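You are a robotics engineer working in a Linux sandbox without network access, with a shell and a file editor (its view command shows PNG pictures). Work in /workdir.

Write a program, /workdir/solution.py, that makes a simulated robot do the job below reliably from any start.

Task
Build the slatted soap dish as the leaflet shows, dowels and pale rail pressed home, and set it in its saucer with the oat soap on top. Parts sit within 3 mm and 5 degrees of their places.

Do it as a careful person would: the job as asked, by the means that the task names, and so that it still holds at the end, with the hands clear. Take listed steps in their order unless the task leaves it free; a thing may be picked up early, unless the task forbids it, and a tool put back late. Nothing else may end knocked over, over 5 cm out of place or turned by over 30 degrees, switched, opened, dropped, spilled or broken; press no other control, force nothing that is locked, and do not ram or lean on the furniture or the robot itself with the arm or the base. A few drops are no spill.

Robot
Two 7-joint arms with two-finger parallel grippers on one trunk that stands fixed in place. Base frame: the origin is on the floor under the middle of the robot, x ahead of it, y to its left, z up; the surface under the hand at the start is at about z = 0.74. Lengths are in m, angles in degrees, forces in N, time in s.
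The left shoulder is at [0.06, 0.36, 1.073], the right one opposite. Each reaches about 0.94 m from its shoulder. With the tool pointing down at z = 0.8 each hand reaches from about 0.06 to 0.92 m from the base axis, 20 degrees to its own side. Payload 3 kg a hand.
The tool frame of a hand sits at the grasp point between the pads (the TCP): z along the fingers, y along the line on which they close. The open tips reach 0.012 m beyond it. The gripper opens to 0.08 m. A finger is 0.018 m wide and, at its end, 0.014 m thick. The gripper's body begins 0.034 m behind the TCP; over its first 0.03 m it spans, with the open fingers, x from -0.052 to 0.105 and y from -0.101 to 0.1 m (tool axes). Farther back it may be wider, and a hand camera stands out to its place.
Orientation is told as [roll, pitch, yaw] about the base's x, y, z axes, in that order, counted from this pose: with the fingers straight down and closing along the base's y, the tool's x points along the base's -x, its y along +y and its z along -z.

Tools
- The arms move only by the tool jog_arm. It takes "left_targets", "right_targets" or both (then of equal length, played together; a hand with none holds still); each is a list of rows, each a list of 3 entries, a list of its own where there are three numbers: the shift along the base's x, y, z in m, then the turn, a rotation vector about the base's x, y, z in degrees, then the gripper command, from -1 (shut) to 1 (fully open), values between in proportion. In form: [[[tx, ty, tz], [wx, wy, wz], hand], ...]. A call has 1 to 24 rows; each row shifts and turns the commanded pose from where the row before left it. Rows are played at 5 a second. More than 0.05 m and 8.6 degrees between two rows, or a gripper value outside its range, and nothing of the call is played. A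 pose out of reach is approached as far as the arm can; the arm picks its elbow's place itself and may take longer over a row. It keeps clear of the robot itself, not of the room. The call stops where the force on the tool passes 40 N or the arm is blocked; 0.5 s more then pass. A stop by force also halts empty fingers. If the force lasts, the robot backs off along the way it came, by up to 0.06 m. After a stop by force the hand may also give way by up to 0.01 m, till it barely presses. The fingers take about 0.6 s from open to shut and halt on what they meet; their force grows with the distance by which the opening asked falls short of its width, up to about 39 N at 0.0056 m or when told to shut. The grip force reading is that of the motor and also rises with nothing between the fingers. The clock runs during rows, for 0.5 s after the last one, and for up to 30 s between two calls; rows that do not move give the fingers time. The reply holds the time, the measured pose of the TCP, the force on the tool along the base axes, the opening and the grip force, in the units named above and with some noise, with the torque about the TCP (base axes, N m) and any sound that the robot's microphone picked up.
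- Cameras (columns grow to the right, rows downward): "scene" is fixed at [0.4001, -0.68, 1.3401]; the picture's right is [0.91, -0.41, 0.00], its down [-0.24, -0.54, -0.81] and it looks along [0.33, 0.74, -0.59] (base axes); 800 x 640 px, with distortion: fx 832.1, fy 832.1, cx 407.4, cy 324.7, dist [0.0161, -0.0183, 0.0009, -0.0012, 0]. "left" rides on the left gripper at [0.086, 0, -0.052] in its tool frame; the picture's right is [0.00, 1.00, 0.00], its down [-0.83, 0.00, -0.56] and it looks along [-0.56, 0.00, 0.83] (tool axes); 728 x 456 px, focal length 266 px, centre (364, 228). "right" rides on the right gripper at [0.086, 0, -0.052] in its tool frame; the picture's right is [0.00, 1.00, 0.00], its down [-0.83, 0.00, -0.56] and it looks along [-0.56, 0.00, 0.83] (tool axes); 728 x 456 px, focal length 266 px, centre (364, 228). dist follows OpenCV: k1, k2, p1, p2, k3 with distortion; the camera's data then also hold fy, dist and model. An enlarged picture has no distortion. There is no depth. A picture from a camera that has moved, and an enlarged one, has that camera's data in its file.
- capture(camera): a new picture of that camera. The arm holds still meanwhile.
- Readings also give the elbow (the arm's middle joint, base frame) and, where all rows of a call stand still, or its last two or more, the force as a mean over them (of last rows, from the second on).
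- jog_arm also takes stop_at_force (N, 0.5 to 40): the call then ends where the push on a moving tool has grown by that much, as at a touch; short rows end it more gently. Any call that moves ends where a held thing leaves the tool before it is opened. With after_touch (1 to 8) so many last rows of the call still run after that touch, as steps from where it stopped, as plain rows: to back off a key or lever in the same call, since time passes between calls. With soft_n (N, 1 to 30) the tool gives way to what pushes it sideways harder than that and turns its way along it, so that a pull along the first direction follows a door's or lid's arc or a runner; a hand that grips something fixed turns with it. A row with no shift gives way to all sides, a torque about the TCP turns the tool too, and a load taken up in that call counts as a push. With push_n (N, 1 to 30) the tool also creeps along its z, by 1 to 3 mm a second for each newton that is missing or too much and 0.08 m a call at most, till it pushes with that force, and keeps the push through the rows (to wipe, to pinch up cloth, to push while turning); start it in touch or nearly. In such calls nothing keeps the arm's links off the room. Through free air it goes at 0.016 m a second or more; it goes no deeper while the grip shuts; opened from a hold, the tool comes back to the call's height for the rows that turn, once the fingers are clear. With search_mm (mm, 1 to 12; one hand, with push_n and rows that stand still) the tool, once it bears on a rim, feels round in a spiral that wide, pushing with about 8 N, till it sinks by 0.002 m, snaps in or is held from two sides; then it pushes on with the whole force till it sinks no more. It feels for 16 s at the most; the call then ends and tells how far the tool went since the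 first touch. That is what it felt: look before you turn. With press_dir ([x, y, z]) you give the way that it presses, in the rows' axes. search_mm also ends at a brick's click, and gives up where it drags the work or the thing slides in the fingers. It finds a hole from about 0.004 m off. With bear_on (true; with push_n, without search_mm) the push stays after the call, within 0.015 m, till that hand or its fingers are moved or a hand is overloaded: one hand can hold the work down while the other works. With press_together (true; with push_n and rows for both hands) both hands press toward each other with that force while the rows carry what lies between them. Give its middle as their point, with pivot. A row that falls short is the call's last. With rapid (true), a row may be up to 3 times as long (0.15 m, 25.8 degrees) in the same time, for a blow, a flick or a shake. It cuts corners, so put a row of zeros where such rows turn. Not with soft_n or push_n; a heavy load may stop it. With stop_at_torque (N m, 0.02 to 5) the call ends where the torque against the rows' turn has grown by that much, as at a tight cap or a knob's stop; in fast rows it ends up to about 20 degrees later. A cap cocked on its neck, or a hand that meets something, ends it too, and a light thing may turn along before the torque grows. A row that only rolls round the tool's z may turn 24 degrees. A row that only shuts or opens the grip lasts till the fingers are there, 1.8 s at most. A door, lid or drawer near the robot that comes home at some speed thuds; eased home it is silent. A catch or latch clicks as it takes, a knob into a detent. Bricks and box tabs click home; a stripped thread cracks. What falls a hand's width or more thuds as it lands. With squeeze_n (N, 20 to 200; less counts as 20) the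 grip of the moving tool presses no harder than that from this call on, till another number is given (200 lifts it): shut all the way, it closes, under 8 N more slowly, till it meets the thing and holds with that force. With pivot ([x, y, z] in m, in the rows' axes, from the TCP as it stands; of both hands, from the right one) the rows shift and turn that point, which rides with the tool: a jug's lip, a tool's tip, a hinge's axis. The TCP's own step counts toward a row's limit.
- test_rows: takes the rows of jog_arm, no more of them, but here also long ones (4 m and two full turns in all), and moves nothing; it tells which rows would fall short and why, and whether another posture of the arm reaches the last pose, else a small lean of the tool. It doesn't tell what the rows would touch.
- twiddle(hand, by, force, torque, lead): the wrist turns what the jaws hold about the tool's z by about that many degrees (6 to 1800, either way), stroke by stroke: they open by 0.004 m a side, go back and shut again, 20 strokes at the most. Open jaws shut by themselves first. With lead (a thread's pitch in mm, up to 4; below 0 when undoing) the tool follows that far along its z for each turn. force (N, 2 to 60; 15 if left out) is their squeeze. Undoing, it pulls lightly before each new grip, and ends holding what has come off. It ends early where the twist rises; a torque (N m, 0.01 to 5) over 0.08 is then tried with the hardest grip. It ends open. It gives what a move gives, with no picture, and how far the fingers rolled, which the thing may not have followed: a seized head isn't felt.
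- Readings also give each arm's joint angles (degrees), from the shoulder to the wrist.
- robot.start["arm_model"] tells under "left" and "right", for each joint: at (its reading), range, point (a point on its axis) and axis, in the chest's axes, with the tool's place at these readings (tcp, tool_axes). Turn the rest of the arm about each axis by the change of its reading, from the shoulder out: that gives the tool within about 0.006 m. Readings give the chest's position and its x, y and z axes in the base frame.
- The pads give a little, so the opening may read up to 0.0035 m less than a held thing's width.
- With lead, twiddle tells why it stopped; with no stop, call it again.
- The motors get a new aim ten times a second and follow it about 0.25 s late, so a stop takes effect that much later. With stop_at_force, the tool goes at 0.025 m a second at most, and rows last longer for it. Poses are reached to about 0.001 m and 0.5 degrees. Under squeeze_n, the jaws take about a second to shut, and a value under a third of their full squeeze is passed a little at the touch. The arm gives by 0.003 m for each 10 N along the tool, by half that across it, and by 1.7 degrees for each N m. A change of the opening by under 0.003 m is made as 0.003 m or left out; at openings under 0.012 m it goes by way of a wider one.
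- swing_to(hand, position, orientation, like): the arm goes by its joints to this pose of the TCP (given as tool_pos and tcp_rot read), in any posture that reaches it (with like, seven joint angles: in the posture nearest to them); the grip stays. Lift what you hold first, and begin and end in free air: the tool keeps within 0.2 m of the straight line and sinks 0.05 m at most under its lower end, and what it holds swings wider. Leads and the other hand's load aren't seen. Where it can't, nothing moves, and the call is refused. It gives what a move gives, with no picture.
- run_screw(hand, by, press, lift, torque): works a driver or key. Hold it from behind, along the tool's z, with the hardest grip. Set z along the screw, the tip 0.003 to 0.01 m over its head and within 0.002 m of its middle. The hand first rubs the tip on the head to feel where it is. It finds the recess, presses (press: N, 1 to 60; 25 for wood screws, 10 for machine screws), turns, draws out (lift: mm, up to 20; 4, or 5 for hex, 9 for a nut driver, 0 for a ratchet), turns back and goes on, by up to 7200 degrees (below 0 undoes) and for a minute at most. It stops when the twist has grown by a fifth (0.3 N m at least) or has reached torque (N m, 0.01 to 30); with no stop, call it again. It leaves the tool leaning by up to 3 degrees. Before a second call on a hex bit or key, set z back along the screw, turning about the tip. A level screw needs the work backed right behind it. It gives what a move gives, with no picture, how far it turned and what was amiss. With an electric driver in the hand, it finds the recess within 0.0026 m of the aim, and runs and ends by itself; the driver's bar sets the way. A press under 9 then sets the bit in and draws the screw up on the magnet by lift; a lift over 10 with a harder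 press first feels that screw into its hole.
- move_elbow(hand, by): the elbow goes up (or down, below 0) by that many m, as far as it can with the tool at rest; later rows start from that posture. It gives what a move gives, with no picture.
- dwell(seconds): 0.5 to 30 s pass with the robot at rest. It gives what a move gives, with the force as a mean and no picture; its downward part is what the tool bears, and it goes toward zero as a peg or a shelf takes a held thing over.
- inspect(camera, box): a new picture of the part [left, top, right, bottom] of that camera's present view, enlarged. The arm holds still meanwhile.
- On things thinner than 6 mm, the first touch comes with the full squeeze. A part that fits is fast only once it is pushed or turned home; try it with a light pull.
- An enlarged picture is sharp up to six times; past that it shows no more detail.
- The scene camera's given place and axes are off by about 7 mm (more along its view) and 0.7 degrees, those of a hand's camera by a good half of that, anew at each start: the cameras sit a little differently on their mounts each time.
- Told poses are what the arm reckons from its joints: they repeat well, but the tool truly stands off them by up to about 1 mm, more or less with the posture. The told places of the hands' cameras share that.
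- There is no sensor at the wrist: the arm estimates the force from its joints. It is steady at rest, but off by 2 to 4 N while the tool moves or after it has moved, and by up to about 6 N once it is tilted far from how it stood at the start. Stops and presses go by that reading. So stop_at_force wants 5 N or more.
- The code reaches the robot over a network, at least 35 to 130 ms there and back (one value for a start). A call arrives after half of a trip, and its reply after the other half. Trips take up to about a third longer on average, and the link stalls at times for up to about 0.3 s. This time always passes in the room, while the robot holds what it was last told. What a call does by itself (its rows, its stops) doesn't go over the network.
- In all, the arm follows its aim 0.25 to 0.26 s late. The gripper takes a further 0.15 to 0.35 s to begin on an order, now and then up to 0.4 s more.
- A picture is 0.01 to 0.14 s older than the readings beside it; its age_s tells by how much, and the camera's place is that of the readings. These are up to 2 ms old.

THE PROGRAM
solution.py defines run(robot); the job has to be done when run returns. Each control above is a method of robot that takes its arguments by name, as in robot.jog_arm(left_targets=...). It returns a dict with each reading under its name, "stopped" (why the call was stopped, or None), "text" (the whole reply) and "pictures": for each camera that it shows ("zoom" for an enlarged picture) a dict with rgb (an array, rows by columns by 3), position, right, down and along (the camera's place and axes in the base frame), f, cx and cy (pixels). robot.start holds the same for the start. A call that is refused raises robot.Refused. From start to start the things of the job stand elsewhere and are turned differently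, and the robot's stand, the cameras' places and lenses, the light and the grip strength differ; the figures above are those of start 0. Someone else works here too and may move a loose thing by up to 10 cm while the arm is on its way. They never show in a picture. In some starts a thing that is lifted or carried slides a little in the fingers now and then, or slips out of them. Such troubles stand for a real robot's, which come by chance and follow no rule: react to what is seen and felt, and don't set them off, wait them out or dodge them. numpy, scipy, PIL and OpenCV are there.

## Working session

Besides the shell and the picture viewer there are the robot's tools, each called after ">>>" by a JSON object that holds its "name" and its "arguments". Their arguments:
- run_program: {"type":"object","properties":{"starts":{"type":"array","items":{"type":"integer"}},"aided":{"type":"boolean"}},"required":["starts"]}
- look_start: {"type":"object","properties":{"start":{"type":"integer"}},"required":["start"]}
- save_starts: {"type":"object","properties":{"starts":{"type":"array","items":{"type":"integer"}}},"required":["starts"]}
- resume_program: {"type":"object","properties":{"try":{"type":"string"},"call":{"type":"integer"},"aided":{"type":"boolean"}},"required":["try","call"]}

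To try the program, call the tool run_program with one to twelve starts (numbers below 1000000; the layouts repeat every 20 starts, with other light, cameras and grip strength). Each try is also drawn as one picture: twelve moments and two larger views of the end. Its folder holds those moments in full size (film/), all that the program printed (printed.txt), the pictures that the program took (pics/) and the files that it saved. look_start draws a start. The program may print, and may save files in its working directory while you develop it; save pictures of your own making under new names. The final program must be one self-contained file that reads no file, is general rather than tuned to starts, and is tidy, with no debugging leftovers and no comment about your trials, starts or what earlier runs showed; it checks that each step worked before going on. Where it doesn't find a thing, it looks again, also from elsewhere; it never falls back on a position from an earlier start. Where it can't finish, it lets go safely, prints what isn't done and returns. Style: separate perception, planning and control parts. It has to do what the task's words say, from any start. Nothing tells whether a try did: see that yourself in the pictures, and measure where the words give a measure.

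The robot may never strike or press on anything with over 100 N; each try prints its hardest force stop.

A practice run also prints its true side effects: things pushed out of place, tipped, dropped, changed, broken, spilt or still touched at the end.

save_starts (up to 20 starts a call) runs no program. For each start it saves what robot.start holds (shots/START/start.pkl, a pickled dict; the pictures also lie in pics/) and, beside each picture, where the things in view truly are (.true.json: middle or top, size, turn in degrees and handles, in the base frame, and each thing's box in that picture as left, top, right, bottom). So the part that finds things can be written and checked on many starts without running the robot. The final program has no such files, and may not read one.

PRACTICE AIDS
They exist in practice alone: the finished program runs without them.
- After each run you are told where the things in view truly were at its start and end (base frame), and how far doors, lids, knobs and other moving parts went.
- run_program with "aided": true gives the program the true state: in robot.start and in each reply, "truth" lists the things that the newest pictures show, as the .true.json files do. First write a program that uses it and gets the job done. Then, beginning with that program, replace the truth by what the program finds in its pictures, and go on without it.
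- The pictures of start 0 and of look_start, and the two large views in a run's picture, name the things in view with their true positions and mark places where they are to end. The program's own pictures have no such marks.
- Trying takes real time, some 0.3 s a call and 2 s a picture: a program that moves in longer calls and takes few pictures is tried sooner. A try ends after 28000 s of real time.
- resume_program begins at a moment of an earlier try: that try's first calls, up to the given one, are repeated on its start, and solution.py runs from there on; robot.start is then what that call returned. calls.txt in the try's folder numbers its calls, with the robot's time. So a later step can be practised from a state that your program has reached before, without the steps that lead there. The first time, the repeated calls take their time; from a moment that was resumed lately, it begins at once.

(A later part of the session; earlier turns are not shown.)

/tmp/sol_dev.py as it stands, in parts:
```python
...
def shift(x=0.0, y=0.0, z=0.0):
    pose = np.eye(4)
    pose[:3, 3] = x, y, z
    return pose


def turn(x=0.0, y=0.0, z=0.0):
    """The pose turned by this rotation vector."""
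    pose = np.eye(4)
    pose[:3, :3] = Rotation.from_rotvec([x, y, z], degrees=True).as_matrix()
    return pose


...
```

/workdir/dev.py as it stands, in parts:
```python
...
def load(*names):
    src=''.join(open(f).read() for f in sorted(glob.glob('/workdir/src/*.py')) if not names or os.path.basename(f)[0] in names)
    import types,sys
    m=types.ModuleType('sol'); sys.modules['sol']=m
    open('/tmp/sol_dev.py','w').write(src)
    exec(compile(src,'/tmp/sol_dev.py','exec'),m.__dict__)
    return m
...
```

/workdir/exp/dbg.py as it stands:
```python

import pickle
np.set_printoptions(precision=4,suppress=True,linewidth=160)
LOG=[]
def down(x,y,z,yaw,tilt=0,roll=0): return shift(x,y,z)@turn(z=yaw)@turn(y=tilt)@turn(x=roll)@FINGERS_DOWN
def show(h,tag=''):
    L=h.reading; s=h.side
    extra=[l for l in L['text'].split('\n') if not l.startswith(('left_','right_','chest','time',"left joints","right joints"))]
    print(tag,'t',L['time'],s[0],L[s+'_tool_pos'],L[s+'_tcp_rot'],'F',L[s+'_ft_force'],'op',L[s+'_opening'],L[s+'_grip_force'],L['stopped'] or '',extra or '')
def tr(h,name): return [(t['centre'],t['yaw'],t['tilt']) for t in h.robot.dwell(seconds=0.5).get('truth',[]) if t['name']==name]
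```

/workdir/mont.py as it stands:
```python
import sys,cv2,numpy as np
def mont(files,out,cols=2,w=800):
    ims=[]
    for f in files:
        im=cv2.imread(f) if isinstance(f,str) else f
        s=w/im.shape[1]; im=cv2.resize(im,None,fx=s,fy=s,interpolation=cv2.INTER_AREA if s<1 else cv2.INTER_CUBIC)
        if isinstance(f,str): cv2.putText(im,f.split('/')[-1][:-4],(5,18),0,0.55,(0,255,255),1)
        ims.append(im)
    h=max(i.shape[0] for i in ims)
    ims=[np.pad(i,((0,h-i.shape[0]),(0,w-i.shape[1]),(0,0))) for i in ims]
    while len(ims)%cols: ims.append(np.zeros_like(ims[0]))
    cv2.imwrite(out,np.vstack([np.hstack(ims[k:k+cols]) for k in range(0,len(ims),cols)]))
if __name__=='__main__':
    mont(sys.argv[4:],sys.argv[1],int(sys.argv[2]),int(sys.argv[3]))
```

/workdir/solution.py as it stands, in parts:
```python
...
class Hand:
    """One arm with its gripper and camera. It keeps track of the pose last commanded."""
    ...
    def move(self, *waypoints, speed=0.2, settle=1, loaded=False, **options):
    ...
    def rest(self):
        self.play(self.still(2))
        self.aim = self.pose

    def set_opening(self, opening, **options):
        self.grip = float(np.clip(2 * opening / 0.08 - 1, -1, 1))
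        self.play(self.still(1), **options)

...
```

View /workdir/v/a.png

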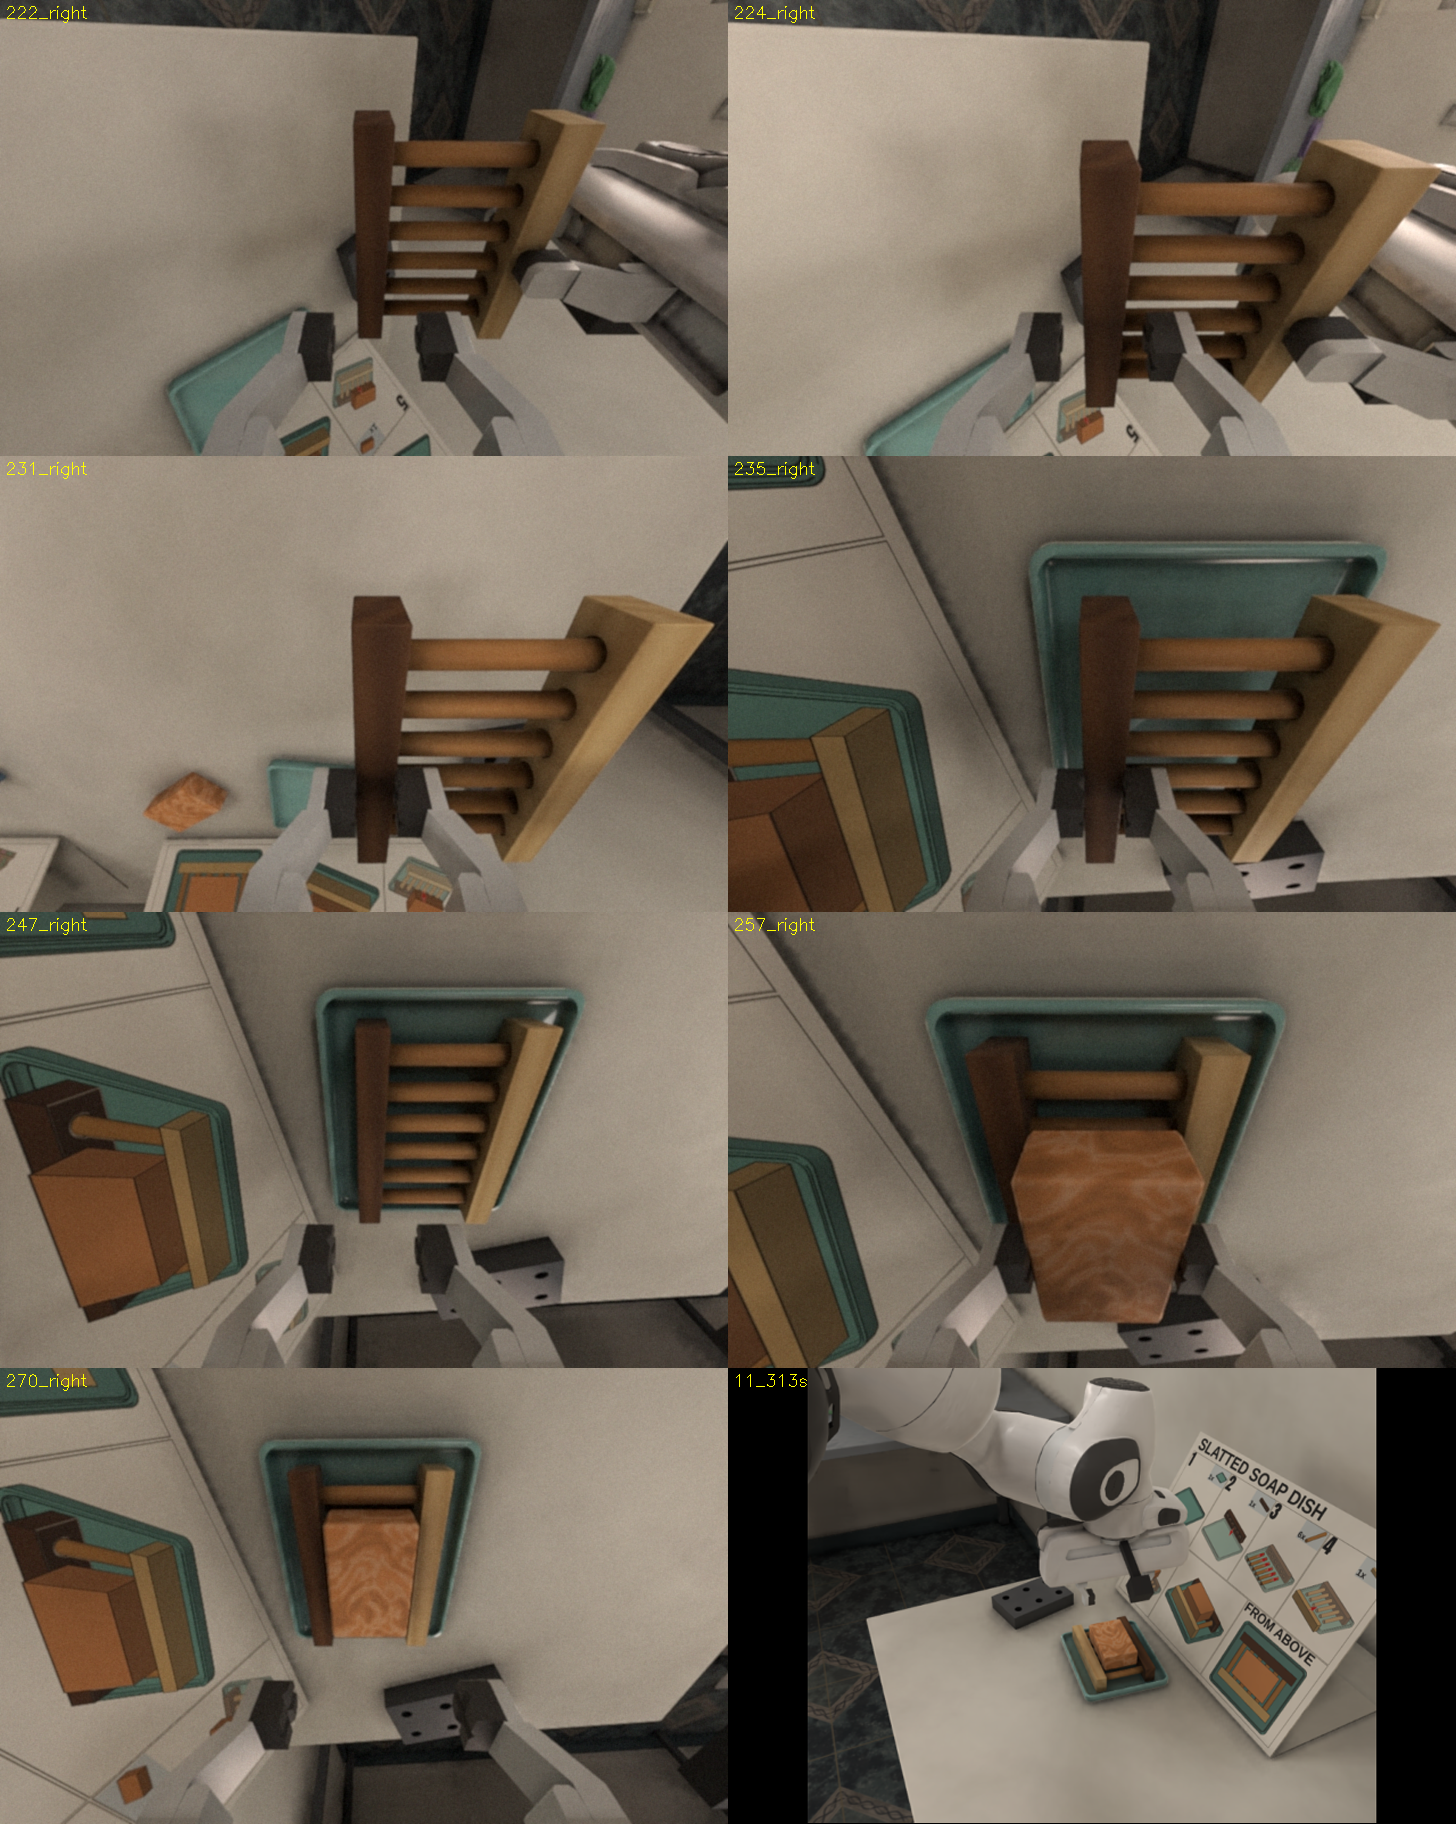

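View /workdir/runs/010_start0/film.png

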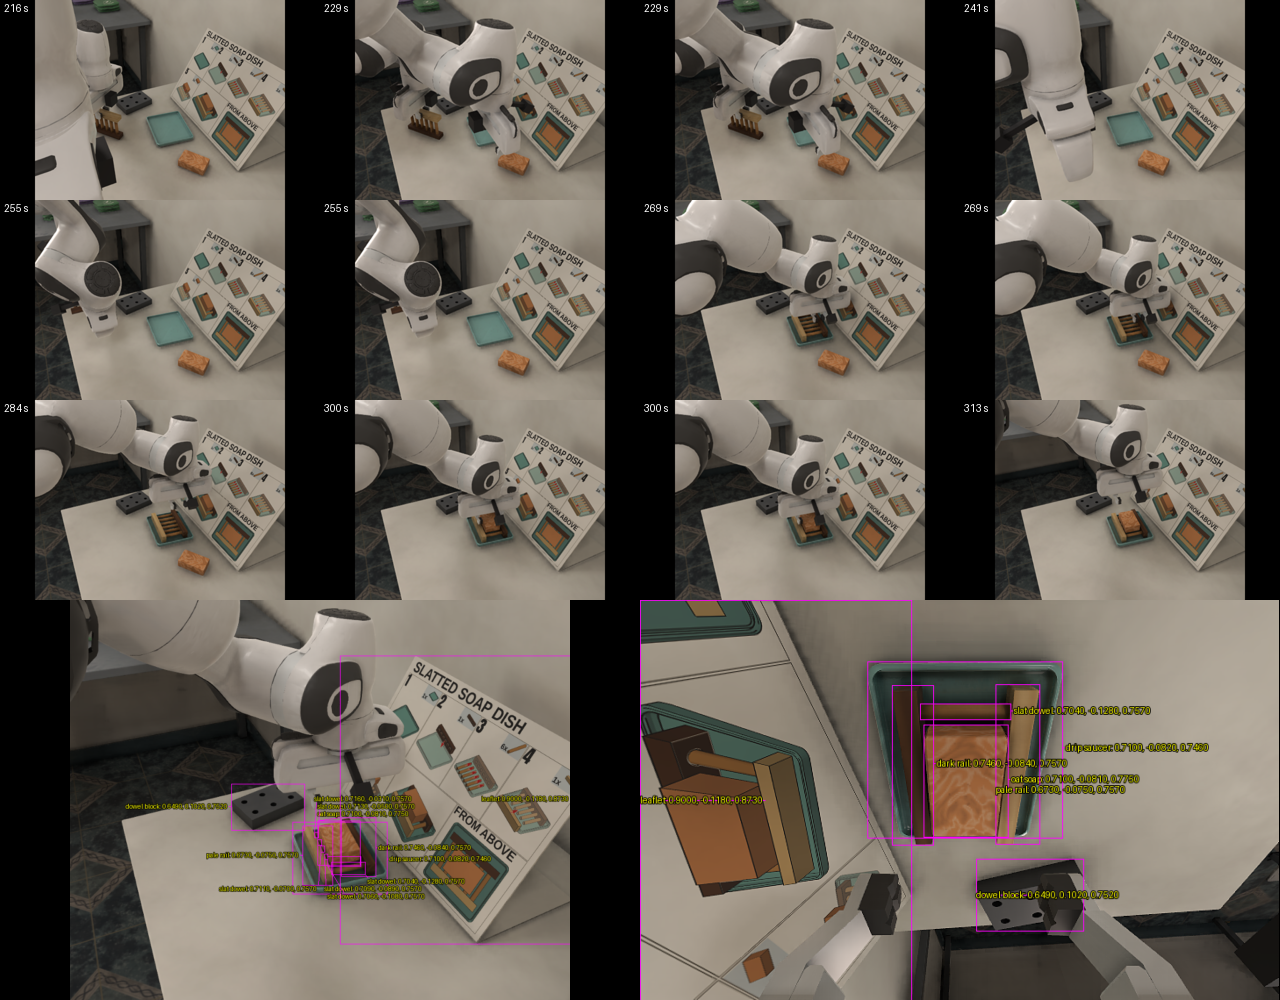

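```bash
cd /workdir; cat > exp/e6.py <<'EOF'
def run(robot):
    L,R=Hand(robot,'left'),Hand(robot,'right'); out=[]
    def snap(h,tag,box=None):
        r=robot.capture(camera=h.side) if box is None else robot.inspect(camera=h.side,box=box)
        out.append(dict(side=h.side,tag=tag,pic=r['pictures'][h.side if box is None else 'zoom'],tool=h.pose,opening=h.opening,truth=r.get('truth'),text=h.reading['text']))
    R.move(down(0.38,-0.5,1.08,0))
    for h,spots in ((L,[(.40,.22,1.06,0),(.42,-.02,1.06,0),(.54,.20,1.04,-90),(.60,.10,1.04,-170)]),(R,[(.40,-.38,1.06,0),(.42,-.12,1.06,0),(.56,-.38,1.04,90),(.60,-.24,1.04,170)])):
        for k,s in enumerate(spots):
            ok=h.move(down(*s),settle=2,speed=0.25); snap(h,('s',k,ok))
        for op in (0.08,0.03):
            h.set_opening(op); h.rest(); snap(h,('f',op),[200,250,528,456])
        h.set_opening(0.08)
        h.move(down(0.5,0.4*h.sign,1.08,-90*h.sign),down(0.38,0.5*h.sign,1.08,0),speed=0.25)
    pickle.dump(out,open('log.pkl','wb'))
EOF
cat src/*.py exp/dbg.py exp/e6.py > solution.py
```

```text
(no output)
```

>>> {"name": "run_program", "arguments": {"starts": [0,1,2,5,8,13], "aided": true}}

```text
start 0: the program ran to its end; ended at 49 s after 33 calls; force stops 0; side effects: none; picture: runs/011_start0/film.png
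truly, at the start (base frame, m): drip saucer middle [0.709, -0.082, 0.746], turned -97.0 degrees; dark rail middle [0.507, -0.008, 0.747], turned 131.0 degrees; oat soap middle [0.706, -0.255, 0.753], turned 127.0 degrees; slat dowel middle [0.605, 0.112, 0.783], turned 103.0 degrees; slat dowel middle [0.613, 0.073, 0.783], turned 103.0 degrees; slat dowel middle [0.644, 0.121, 0.783], turned 103.0 degrees; slat dowel middle [0.652, 0.082, 0.783], turned 103.0 degrees; slat dowel middle [0.683, 0.13, 0.783], turned 103.0 degrees; slat dowel middle [0.692, 0.091, 0.783], turned 103.0 degrees; pale rail middle [0.571, -0.235, 0.747], turned 12.0 degrees; dowel block middle [0.648, 0.102, 0.752], turned -77.0 degrees; rose lip balm middle [0.555, -0.482, 0.776], turned -125.0 degrees; honey lip balm middle [0.605, -0.482, 0.776], turned -25.0 degrees; mint lip balm middle [0.555, -0.528, 0.776], turned -75.0 degrees; honey lip balm middle [0.655, -0.482, 0.776], turned -100.0 degrees; mint lip balm middle [0.605, -0.528, 0.776], turned -150.0 degrees
truly, at the end (base frame, m): drip saucer middle [0.709, -0.082, 0.746], turned -97.0 degrees; dark rail middle [0.507, -0.008, 0.747], turned 131.0 degrees; oat soap middle [0.706, -0.255, 0.753], turned 127.0 degrees; slat dowel middle [0.605, 0.112, 0.783], turned 103.0 degrees; slat dowel middle [0.613, 0.073, 0.783], turned 103.0 degrees; slat dowel middle [0.644, 0.121, 0.783], turned 103.0 degrees; slat dowel middle [0.652, 0.082, 0.783], turned 103.0 degrees; slat dowel middle [0.683, 0.13, 0.783], turned 103.0 degrees; slat dowel middle [0.692, 0.091, 0.783], turned 103.0 degrees; pale rail middle [0.571, -0.235, 0.747], turned 12.0 degrees; rose lip balm middle [0.555, -0.482, 0.776], turned -125.0 degrees;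 mint lip balm middle [0.555, -0.528, 0.776], turned -75.0 degrees; honey lip balm middle [0.605, -0.482, 0.776], turned -25.0 degrees; mint lip balm middle [0.605, -0.528, 0.776], turned -150.0 degrees; pouring block middle [0.605, -0.505, 0.75], turned -90.0 degrees; honey lip balm middle [0.655, -0.482, 0.776], turned -100.0 degrees

start 1: the program ran to its end; ended at 50 s after 33 calls; force stops 0; side effects: none; picture: runs/011_start1/film.png
truly, at the start (base frame, m): drip saucer middle [0.68, -0.033, 0.746], turned -170.0 degrees; dark rail middle [0.511, -0.206, 0.747], turned 69.0 degrees; oat soap middle [0.702, -0.198, 0.753], turned 144.0 degrees; slat dowel middle [0.479, 0.008, 0.783], turned 80.0 degrees; slat dowel middle [0.472, -0.032, 0.783], turned 80.0 degrees; slat dowel middle [0.518, 0.0, 0.783], turned 80.0 degrees; slat dowel middle [0.511, -0.039, 0.783], turned 80.0 degrees; slat dowel middle [0.558, -0.007, 0.783], turned 80.0 degrees; slat dowel middle [0.55, -0.046, 0.783], turned 80.0 degrees; pale rail middle [0.63, -0.321, 0.747], turned 140.0 degrees; leaflet middle [0.881, -0.014, 0.873], turned -92.0 degrees; rose lip balm middle [0.555, -0.432, 0.776], turned -125.0 degrees; honey lip balm middle [0.605, -0.432, 0.776], turned -25.0 degrees; honey lip balm middle [0.655, -0.432, 0.776], turned -100.0 degrees; dowel block middle [0.515, -0.019, 0.752], turned -100.0 degrees; mint lip balm middle [0.555, -0.478, 0.776], turned -75.0 degrees
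truly, at the end (base frame, m): drip saucer middle [0.68, -0.033, 0.746], turned -170.0 degrees; dark rail middle [0.511, -0.206, 0.747], turned 69.0 degrees; oat soap middle [0.702, -0.198, 0.753], turned 144.0 degrees; slat dowel middle [0.479, 0.008, 0.783], turned 80.0 degrees; slat dowel middle [0.472, -0.032, 0.783], turned 80.0 degrees; slat dowel middle [0.518, 0.0, 0.783], turned 80.0 degrees; slat dowel middle [0.511, -0.039, 0.783], turned 80.0 degrees; slat dowel middle [0.558, -0.007, 0.783], turned 80.0 degrees; slat dowel middle [0.55, -0.046, 0.783], turned 80.0 degrees; pale rail middle [0.63, -0.321, 0.747], turned 140.0 degrees; mint lip balm middle [0.555, -0.478, 0.776], turned -75.0 degrees; rose lip balm middle [0.555, -0.432, 0.776], turned -125.0 degrees; mint lip balm middle [0.605, -0.478, 0.776], turned -150.0 degrees; honey lip balm middle [0.605, -0.432, 0.776], turned -25.0 degrees; pouring block middle [0.605, -0.455, 0.75], turned -90.0 degrees; rose lip balm middle [0.655, -0.478, 0.776], turned -50.0 degrees

start 2: the program ran to its end; ended at 48 s after 33 calls; force stops 0; side effects: none; picture: runs/011_start2/film.png
truly, at the start (base frame, m): drip saucer middle [0.638, -0.077, 0.746], turned -85.0 degrees; dark rail middle [0.455, -0.052, 0.747], turned -107.0 degrees; oat soap middle [0.51, -0.198, 0.753], turned -67.0 degrees; slat dowel middle [0.581, 0.155, 0.783], turned 80.0 degrees; slat dowel middle [0.574, 0.115, 0.783], turned 80.0 degrees; slat dowel middle [0.621, 0.148, 0.783], turned 80.0 degrees; slat dowel middle [0.614, 0.108, 0.783], turned 80.0 degrees; slat dowel middle [0.66, 0.14, 0.783], turned 80.0 degrees; slat dowel middle [0.653, 0.101, 0.783], turned 80.0 degrees; pale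 rail middle [0.614, -0.362, 0.747], turned 10.0 degrees; rose lip balm middle [0.555, -0.432, 0.776], turned -125.0 degrees; dowel block middle [0.617, 0.128, 0.752], turned -100.0 degrees; honey lip balm middle [0.605, -0.432, 0.776], turned -25.0 degrees; mint lip balm middle [0.555, -0.478, 0.776], turned -75.0 degrees; honey lip balm middle [0.655, -0.432, 0.776], turned -100.0 degrees; mint lip balm middle [0.605, -0.478, 0.776], turned -150.0 degrees
truly, at the end (base frame, m): drip saucer middle [0.638, -0.077, 0.746], turned -85.0 degrees; dark rail middle [0.455, -0.052, 0.747], turned -107.0 degrees; oat soap middle [0.51, -0.198, 0.753], turned -67.0 degrees; slat dowel middle [0.581, 0.155, 0.783], turned 80.0 degrees; slat dowel middle [0.574, 0.115, 0.783], turned 80.0 degrees; slat dowel middle [0.621, 0.148, 0.783], turned 80.0 degrees; slat dowel middle [0.614, 0.108, 0.783], turned 80.0 degrees; slat dowel middle [0.66, 0.14, 0.783], turned 80.0 degrees; slat dowel middle [0.653, 0.101, 0.783], turned 80.0 degrees; pale rail middle [0.614, -0.362, 0.747], turned 10.0 degrees; mint lip balm middle [0.555, -0.478, 0.776], turned -75.0 degrees; rose lip balm middle [0.555, -0.432, 0.776], turned -125.0 degrees; mint lip balm middle [0.605, -0.478, 0.776], turned -150.0 degrees; honey lip balm middle [0.605, -0.432, 0.776], turned -25.0 degrees; pouring block middle [0.605, -0.455, 0.75], turned -90.0 degrees; rose lip balm middle [0.655, -0.478, 0.776], turned -50.0 degrees

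start 5: the program ran to its end; ended at 48 s after 33 calls; force stops 0; side effects: none; picture: runs/011_start5/film.png
truly, at the start (base frame, m): drip saucer middle [0.587, -0.055, 0.746], turned 39.0 degrees; dark rail middle [0.411, 0.005, 0.747], turned -22.0 degrees; oat soap middle [0.601, -0.26, 0.753], turned -122.0 degrees; slat dowel middle [0.397, 0.122, 0.783], turned 91.0 degrees; slat dowel middle [0.398, 0.082, 0.783], turned 91.0 degrees; slat dowel middle [0.437, 0.123, 0.783], turned 91.0 degrees; slat dowel middle [0.438, 0.083, 0.783], turned 91.0 degrees; slat dowel middle [0.477, 0.123, 0.783], turned 91.0 degrees; slat dowel middle [0.478, 0.083, 0.783], turned 91.0 degrees; pale rail middle [0.408, -0.17, 0.747], turned 40.0 degrees; leaflet middle [0.843, 0.045, 0.873], turned -86.0 degrees; rose lip balm middle [0.505, -0.382, 0.776], turned -125.0 degrees; honey lip balm middle [0.555, -0.382, 0.776], turned -25.0 degrees; honey lip balm middle [0.605, -0.382, 0.776], turned -100.0 degrees; mint lip balm middle [0.505, -0.428, 0.776], turned -75.0 degrees; dowel block middle [0.438, 0.103, 0.752], turned -89.0 degrees
truly, at the end (base frame, m): drip saucer middle [0.587, -0.055, 0.746], turned 39.0 degrees; dark rail middle [0.411, 0.005, 0.747], turned -22.0 degrees; oat soap middle [0.601, -0.26, 0.753], turned -122.0 degrees; slat dowel middle [0.397, 0.122, 0.783], turned 91.0 degrees; slat dowel middle [0.398, 0.082, 0.783], turned 91.0 degrees; slat dowel middle [0.437, 0.123, 0.783], turned 91.0 degrees; slat dowel middle [0.438, 0.083, 0.783], turned 91.0 degrees; slat dowel middle [0.477, 0.123, 0.783], turned 91.0 degrees; slat dowel middle [0.478, 0.083, 0.783], turned 91.0 degrees; pale rail middle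 [0.408, -0.17, 0.747], turned 40.0 degrees; mint lip balm middle [0.505, -0.428, 0.776], turned -75.0 degrees; rose lip balm middle [0.505, -0.382, 0.776], turned -125.0 degrees; mint lip balm middle [0.555, -0.428, 0.776], turned -150.0 degrees; honey lip balm middle [0.555, -0.382, 0.776], turned -25.0 degrees; pouring block middle [0.555, -0.405, 0.75], turned -90.0 degrees; rose lip balm middle [0.605, -0.428, 0.776], turned -50.0 degrees

start 8: the program ran to its end; ended at 51 s after 33 calls; force stops 0; side effects: none; picture: runs/011_start8/film.png
truly, at the start (base frame, m): drip saucer middle [0.572, 0.009, 0.746], turned -81.0 degrees; dark rail middle [0.428, -0.285, 0.747], turned 126.0 degrees; oat soap middle [0.627, -0.218, 0.753], turned -68.0 degrees; slat dowel middle [0.5, 0.24, 0.783], turned 92.0 degrees; slat dowel middle [0.502, 0.2, 0.783], turned 92.0 degrees; slat dowel middle [0.54, 0.241, 0.783], turned 92.0 degrees; slat dowel middle [0.542, 0.201, 0.783], turned 92.0 degrees; slat dowel middle [0.58, 0.243, 0.783], turned 92.0 degrees; slat dowel middle [0.582, 0.203, 0.783], turned 92.0 degrees; pale rail middle [0.457, 0.077, 0.747], turned -83.0 degrees; honey lip balm middle [0.555, -0.382, 0.776], turned -100.0 degrees; honey lip balm middle [0.505, -0.382, 0.776], turned -25.0 degrees; dowel block middle [0.541, 0.221, 0.752], turned -88.0 degrees; rose lip balm middle [0.555, -0.428, 0.776], turned -50.0 degrees; leaflet middle [0.802, -0.034, 0.873], turned -89.0 degrees; mint lip balm middle [0.505, -0.428, 0.776], turned -150.0 degrees
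truly, at the end (base frame, m): drip saucer middle [0.572, 0.009, 0.746], turned -81.0 degrees; dark rail middle [0.428, -0.285, 0.747], turned 126.0 degrees; oat soap middle [0.627, -0.218, 0.753], turned -68.0 degrees; slat dowel middle [0.5, 0.24, 0.783], turned 92.0 degrees; slat dowel middle [0.502, 0.2, 0.783], turned 92.0 degrees; slat dowel middle [0.54, 0.241, 0.783], turned 92.0 degrees; slat dowel middle [0.542, 0.201, 0.783], turned 92.0 degrees; slat dowel middle [0.58, 0.243, 0.783], turned 92.0 degrees; slat dowel middle [0.582, 0.203, 0.783], turned 92.0 degrees; pale rail middle [0.457, 0.077, 0.747], turned -83.0 degrees; mint lip balm middle [0.455, -0.428, 0.776], turned -75.0 degrees; rose lip balm middle [0.455, -0.382, 0.776], turned -125.0 degrees; mint lip balm middle [0.505, -0.428, 0.776], turned -150.0 degrees; honey lip balm middle [0.505, -0.382, 0.776], turned -25.0 degrees; rose lip balm middle [0.555, -0.428, 0.776], turned -50.0 degrees; display stand middle [0.525, -0.59, 0.766], turned -90.0 degrees

start 13: the program ran to its end; ended at 48 s after 33 calls; force stops 0; side effects: none; picture: runs/011_start13/film.png
truly, at the start (base frame, m): drip saucer middle [0.632, -0.092, 0.746], turned -119.0 degrees; dark rail middle [0.476, -0.239, 0.747], turned -9.0 degrees; oat soap middle [0.619, -0.293, 0.753], turned -62.0 degrees; slat dowel middle [0.386, 0.023, 0.783], turned 118.0 degrees; slat dowel middle [0.405, -0.013, 0.783], turned 118.0 degrees; slat dowel middle [0.422, 0.041, 0.783], turned 118.0 degrees; slat dowel middle [0.44, 0.006, 0.783], turned 118.0 degrees; slat dowel middle [0.457, 0.06, 0.783], turned 118.0 degrees; slat dowel middle [0.476, 0.025, 0.783], turned 118.0 degrees; pale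 rail middle [0.445, -0.355, 0.747], turned 36.0 degrees; rose lip balm middle [0.505, -0.482, 0.776], turned -125.0 degrees; honey lip balm middle [0.555, -0.482, 0.776], turned -25.0 degrees; mint lip balm middle [0.505, -0.528, 0.776], turned -75.0 degrees; honey lip balm middle [0.605, -0.482, 0.776], turned -100.0 degrees; leaflet middle [0.861, -0.071, 0.873], turned -97.0 degrees; mint lip balm middle [0.555, -0.528, 0.776], turned -150.0 degrees
truly, at the end (base frame, m): drip saucer middle [0.632, -0.092, 0.746], turned -119.0 degrees; dark rail middle [0.476, -0.239, 0.747], turned -9.0 degrees; oat soap middle [0.619, -0.293, 0.753], turned -62.0 degrees; slat dowel middle [0.386, 0.023, 0.783], turned 118.0 degrees; slat dowel middle [0.405, -0.013, 0.783], turned 118.0 degrees; slat dowel middle [0.422, 0.041, 0.783], turned 118.0 degrees; slat dowel middle [0.44, 0.006, 0.783], turned 118.0 degrees; slat dowel middle [0.457, 0.06, 0.783], turned 118.0 degrees; slat dowel middle [0.476, 0.025, 0.783], turned 118.0 degrees; pale rail middle [0.445, -0.355, 0.747], turned 36.0 degrees; rose lip balm middle [0.505, -0.482, 0.776], turned -125.0 degrees; mint lip balm middle [0.505, -0.528, 0.776], turned -75.0 degrees; honey lip balm middle [0.555, -0.482, 0.776], turned -25.0 degrees; mint lip balm middle [0.555, -0.528, 0.776], turned -150.0 degrees; pouring block middle [0.555, -0.505, 0.75], turned -90.0 degrees; honey lip balm middle [0.605, -0.482, 0.776], turned -100.0 degrees
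```

```bash
cd /workdir; cat > sv.py <<'EOF'
from dev import *
import pickle,glob
def logs(i): return pickle.load(open(sorted(glob.glob(f'/workdir/runs/01[1-9]_start{i}/log.pkl'))[0],'rb'))
def things(log):
    T={}
    for e in log:
        for t in e['truth'] or []: T[(t['name'],tuple(t['centre']))]=t
    return list(T.values())
def true_pose(S,T,name):
    t=[t for t in T if t['name']=={'soap':'oat soap','saucer':'drip saucer','block':'dowel block'}.get(name,name)][0]
    z=0.74+{'soap':.013,'saucer':.0065,'block':.012}.get(name,.0075)
    return S.shift(*t['centre'][:2],z)@S.turn(z=t['yaw']+(90 if name=='block' else 0))
EOF
python3 - <<'EOF'
from sv import *
from mont import mont
L=logs(2)
print([e['tag'] for e in L])
mont([e['pic']['rgb'][:,:,::-1].copy() for e in L],'v/a.png',3,600)
EOF
```

```text
[('s', 0, True), ('s', 1, True), ('s', 2, True), ('s', 3, True), ('f', 0.08), ('f', 0.03), ('s', 0, True), ('s', 1, True), ('s', 2, True), ('s', 3, True), ('f', 0.08), ('f', 0.03)]
```

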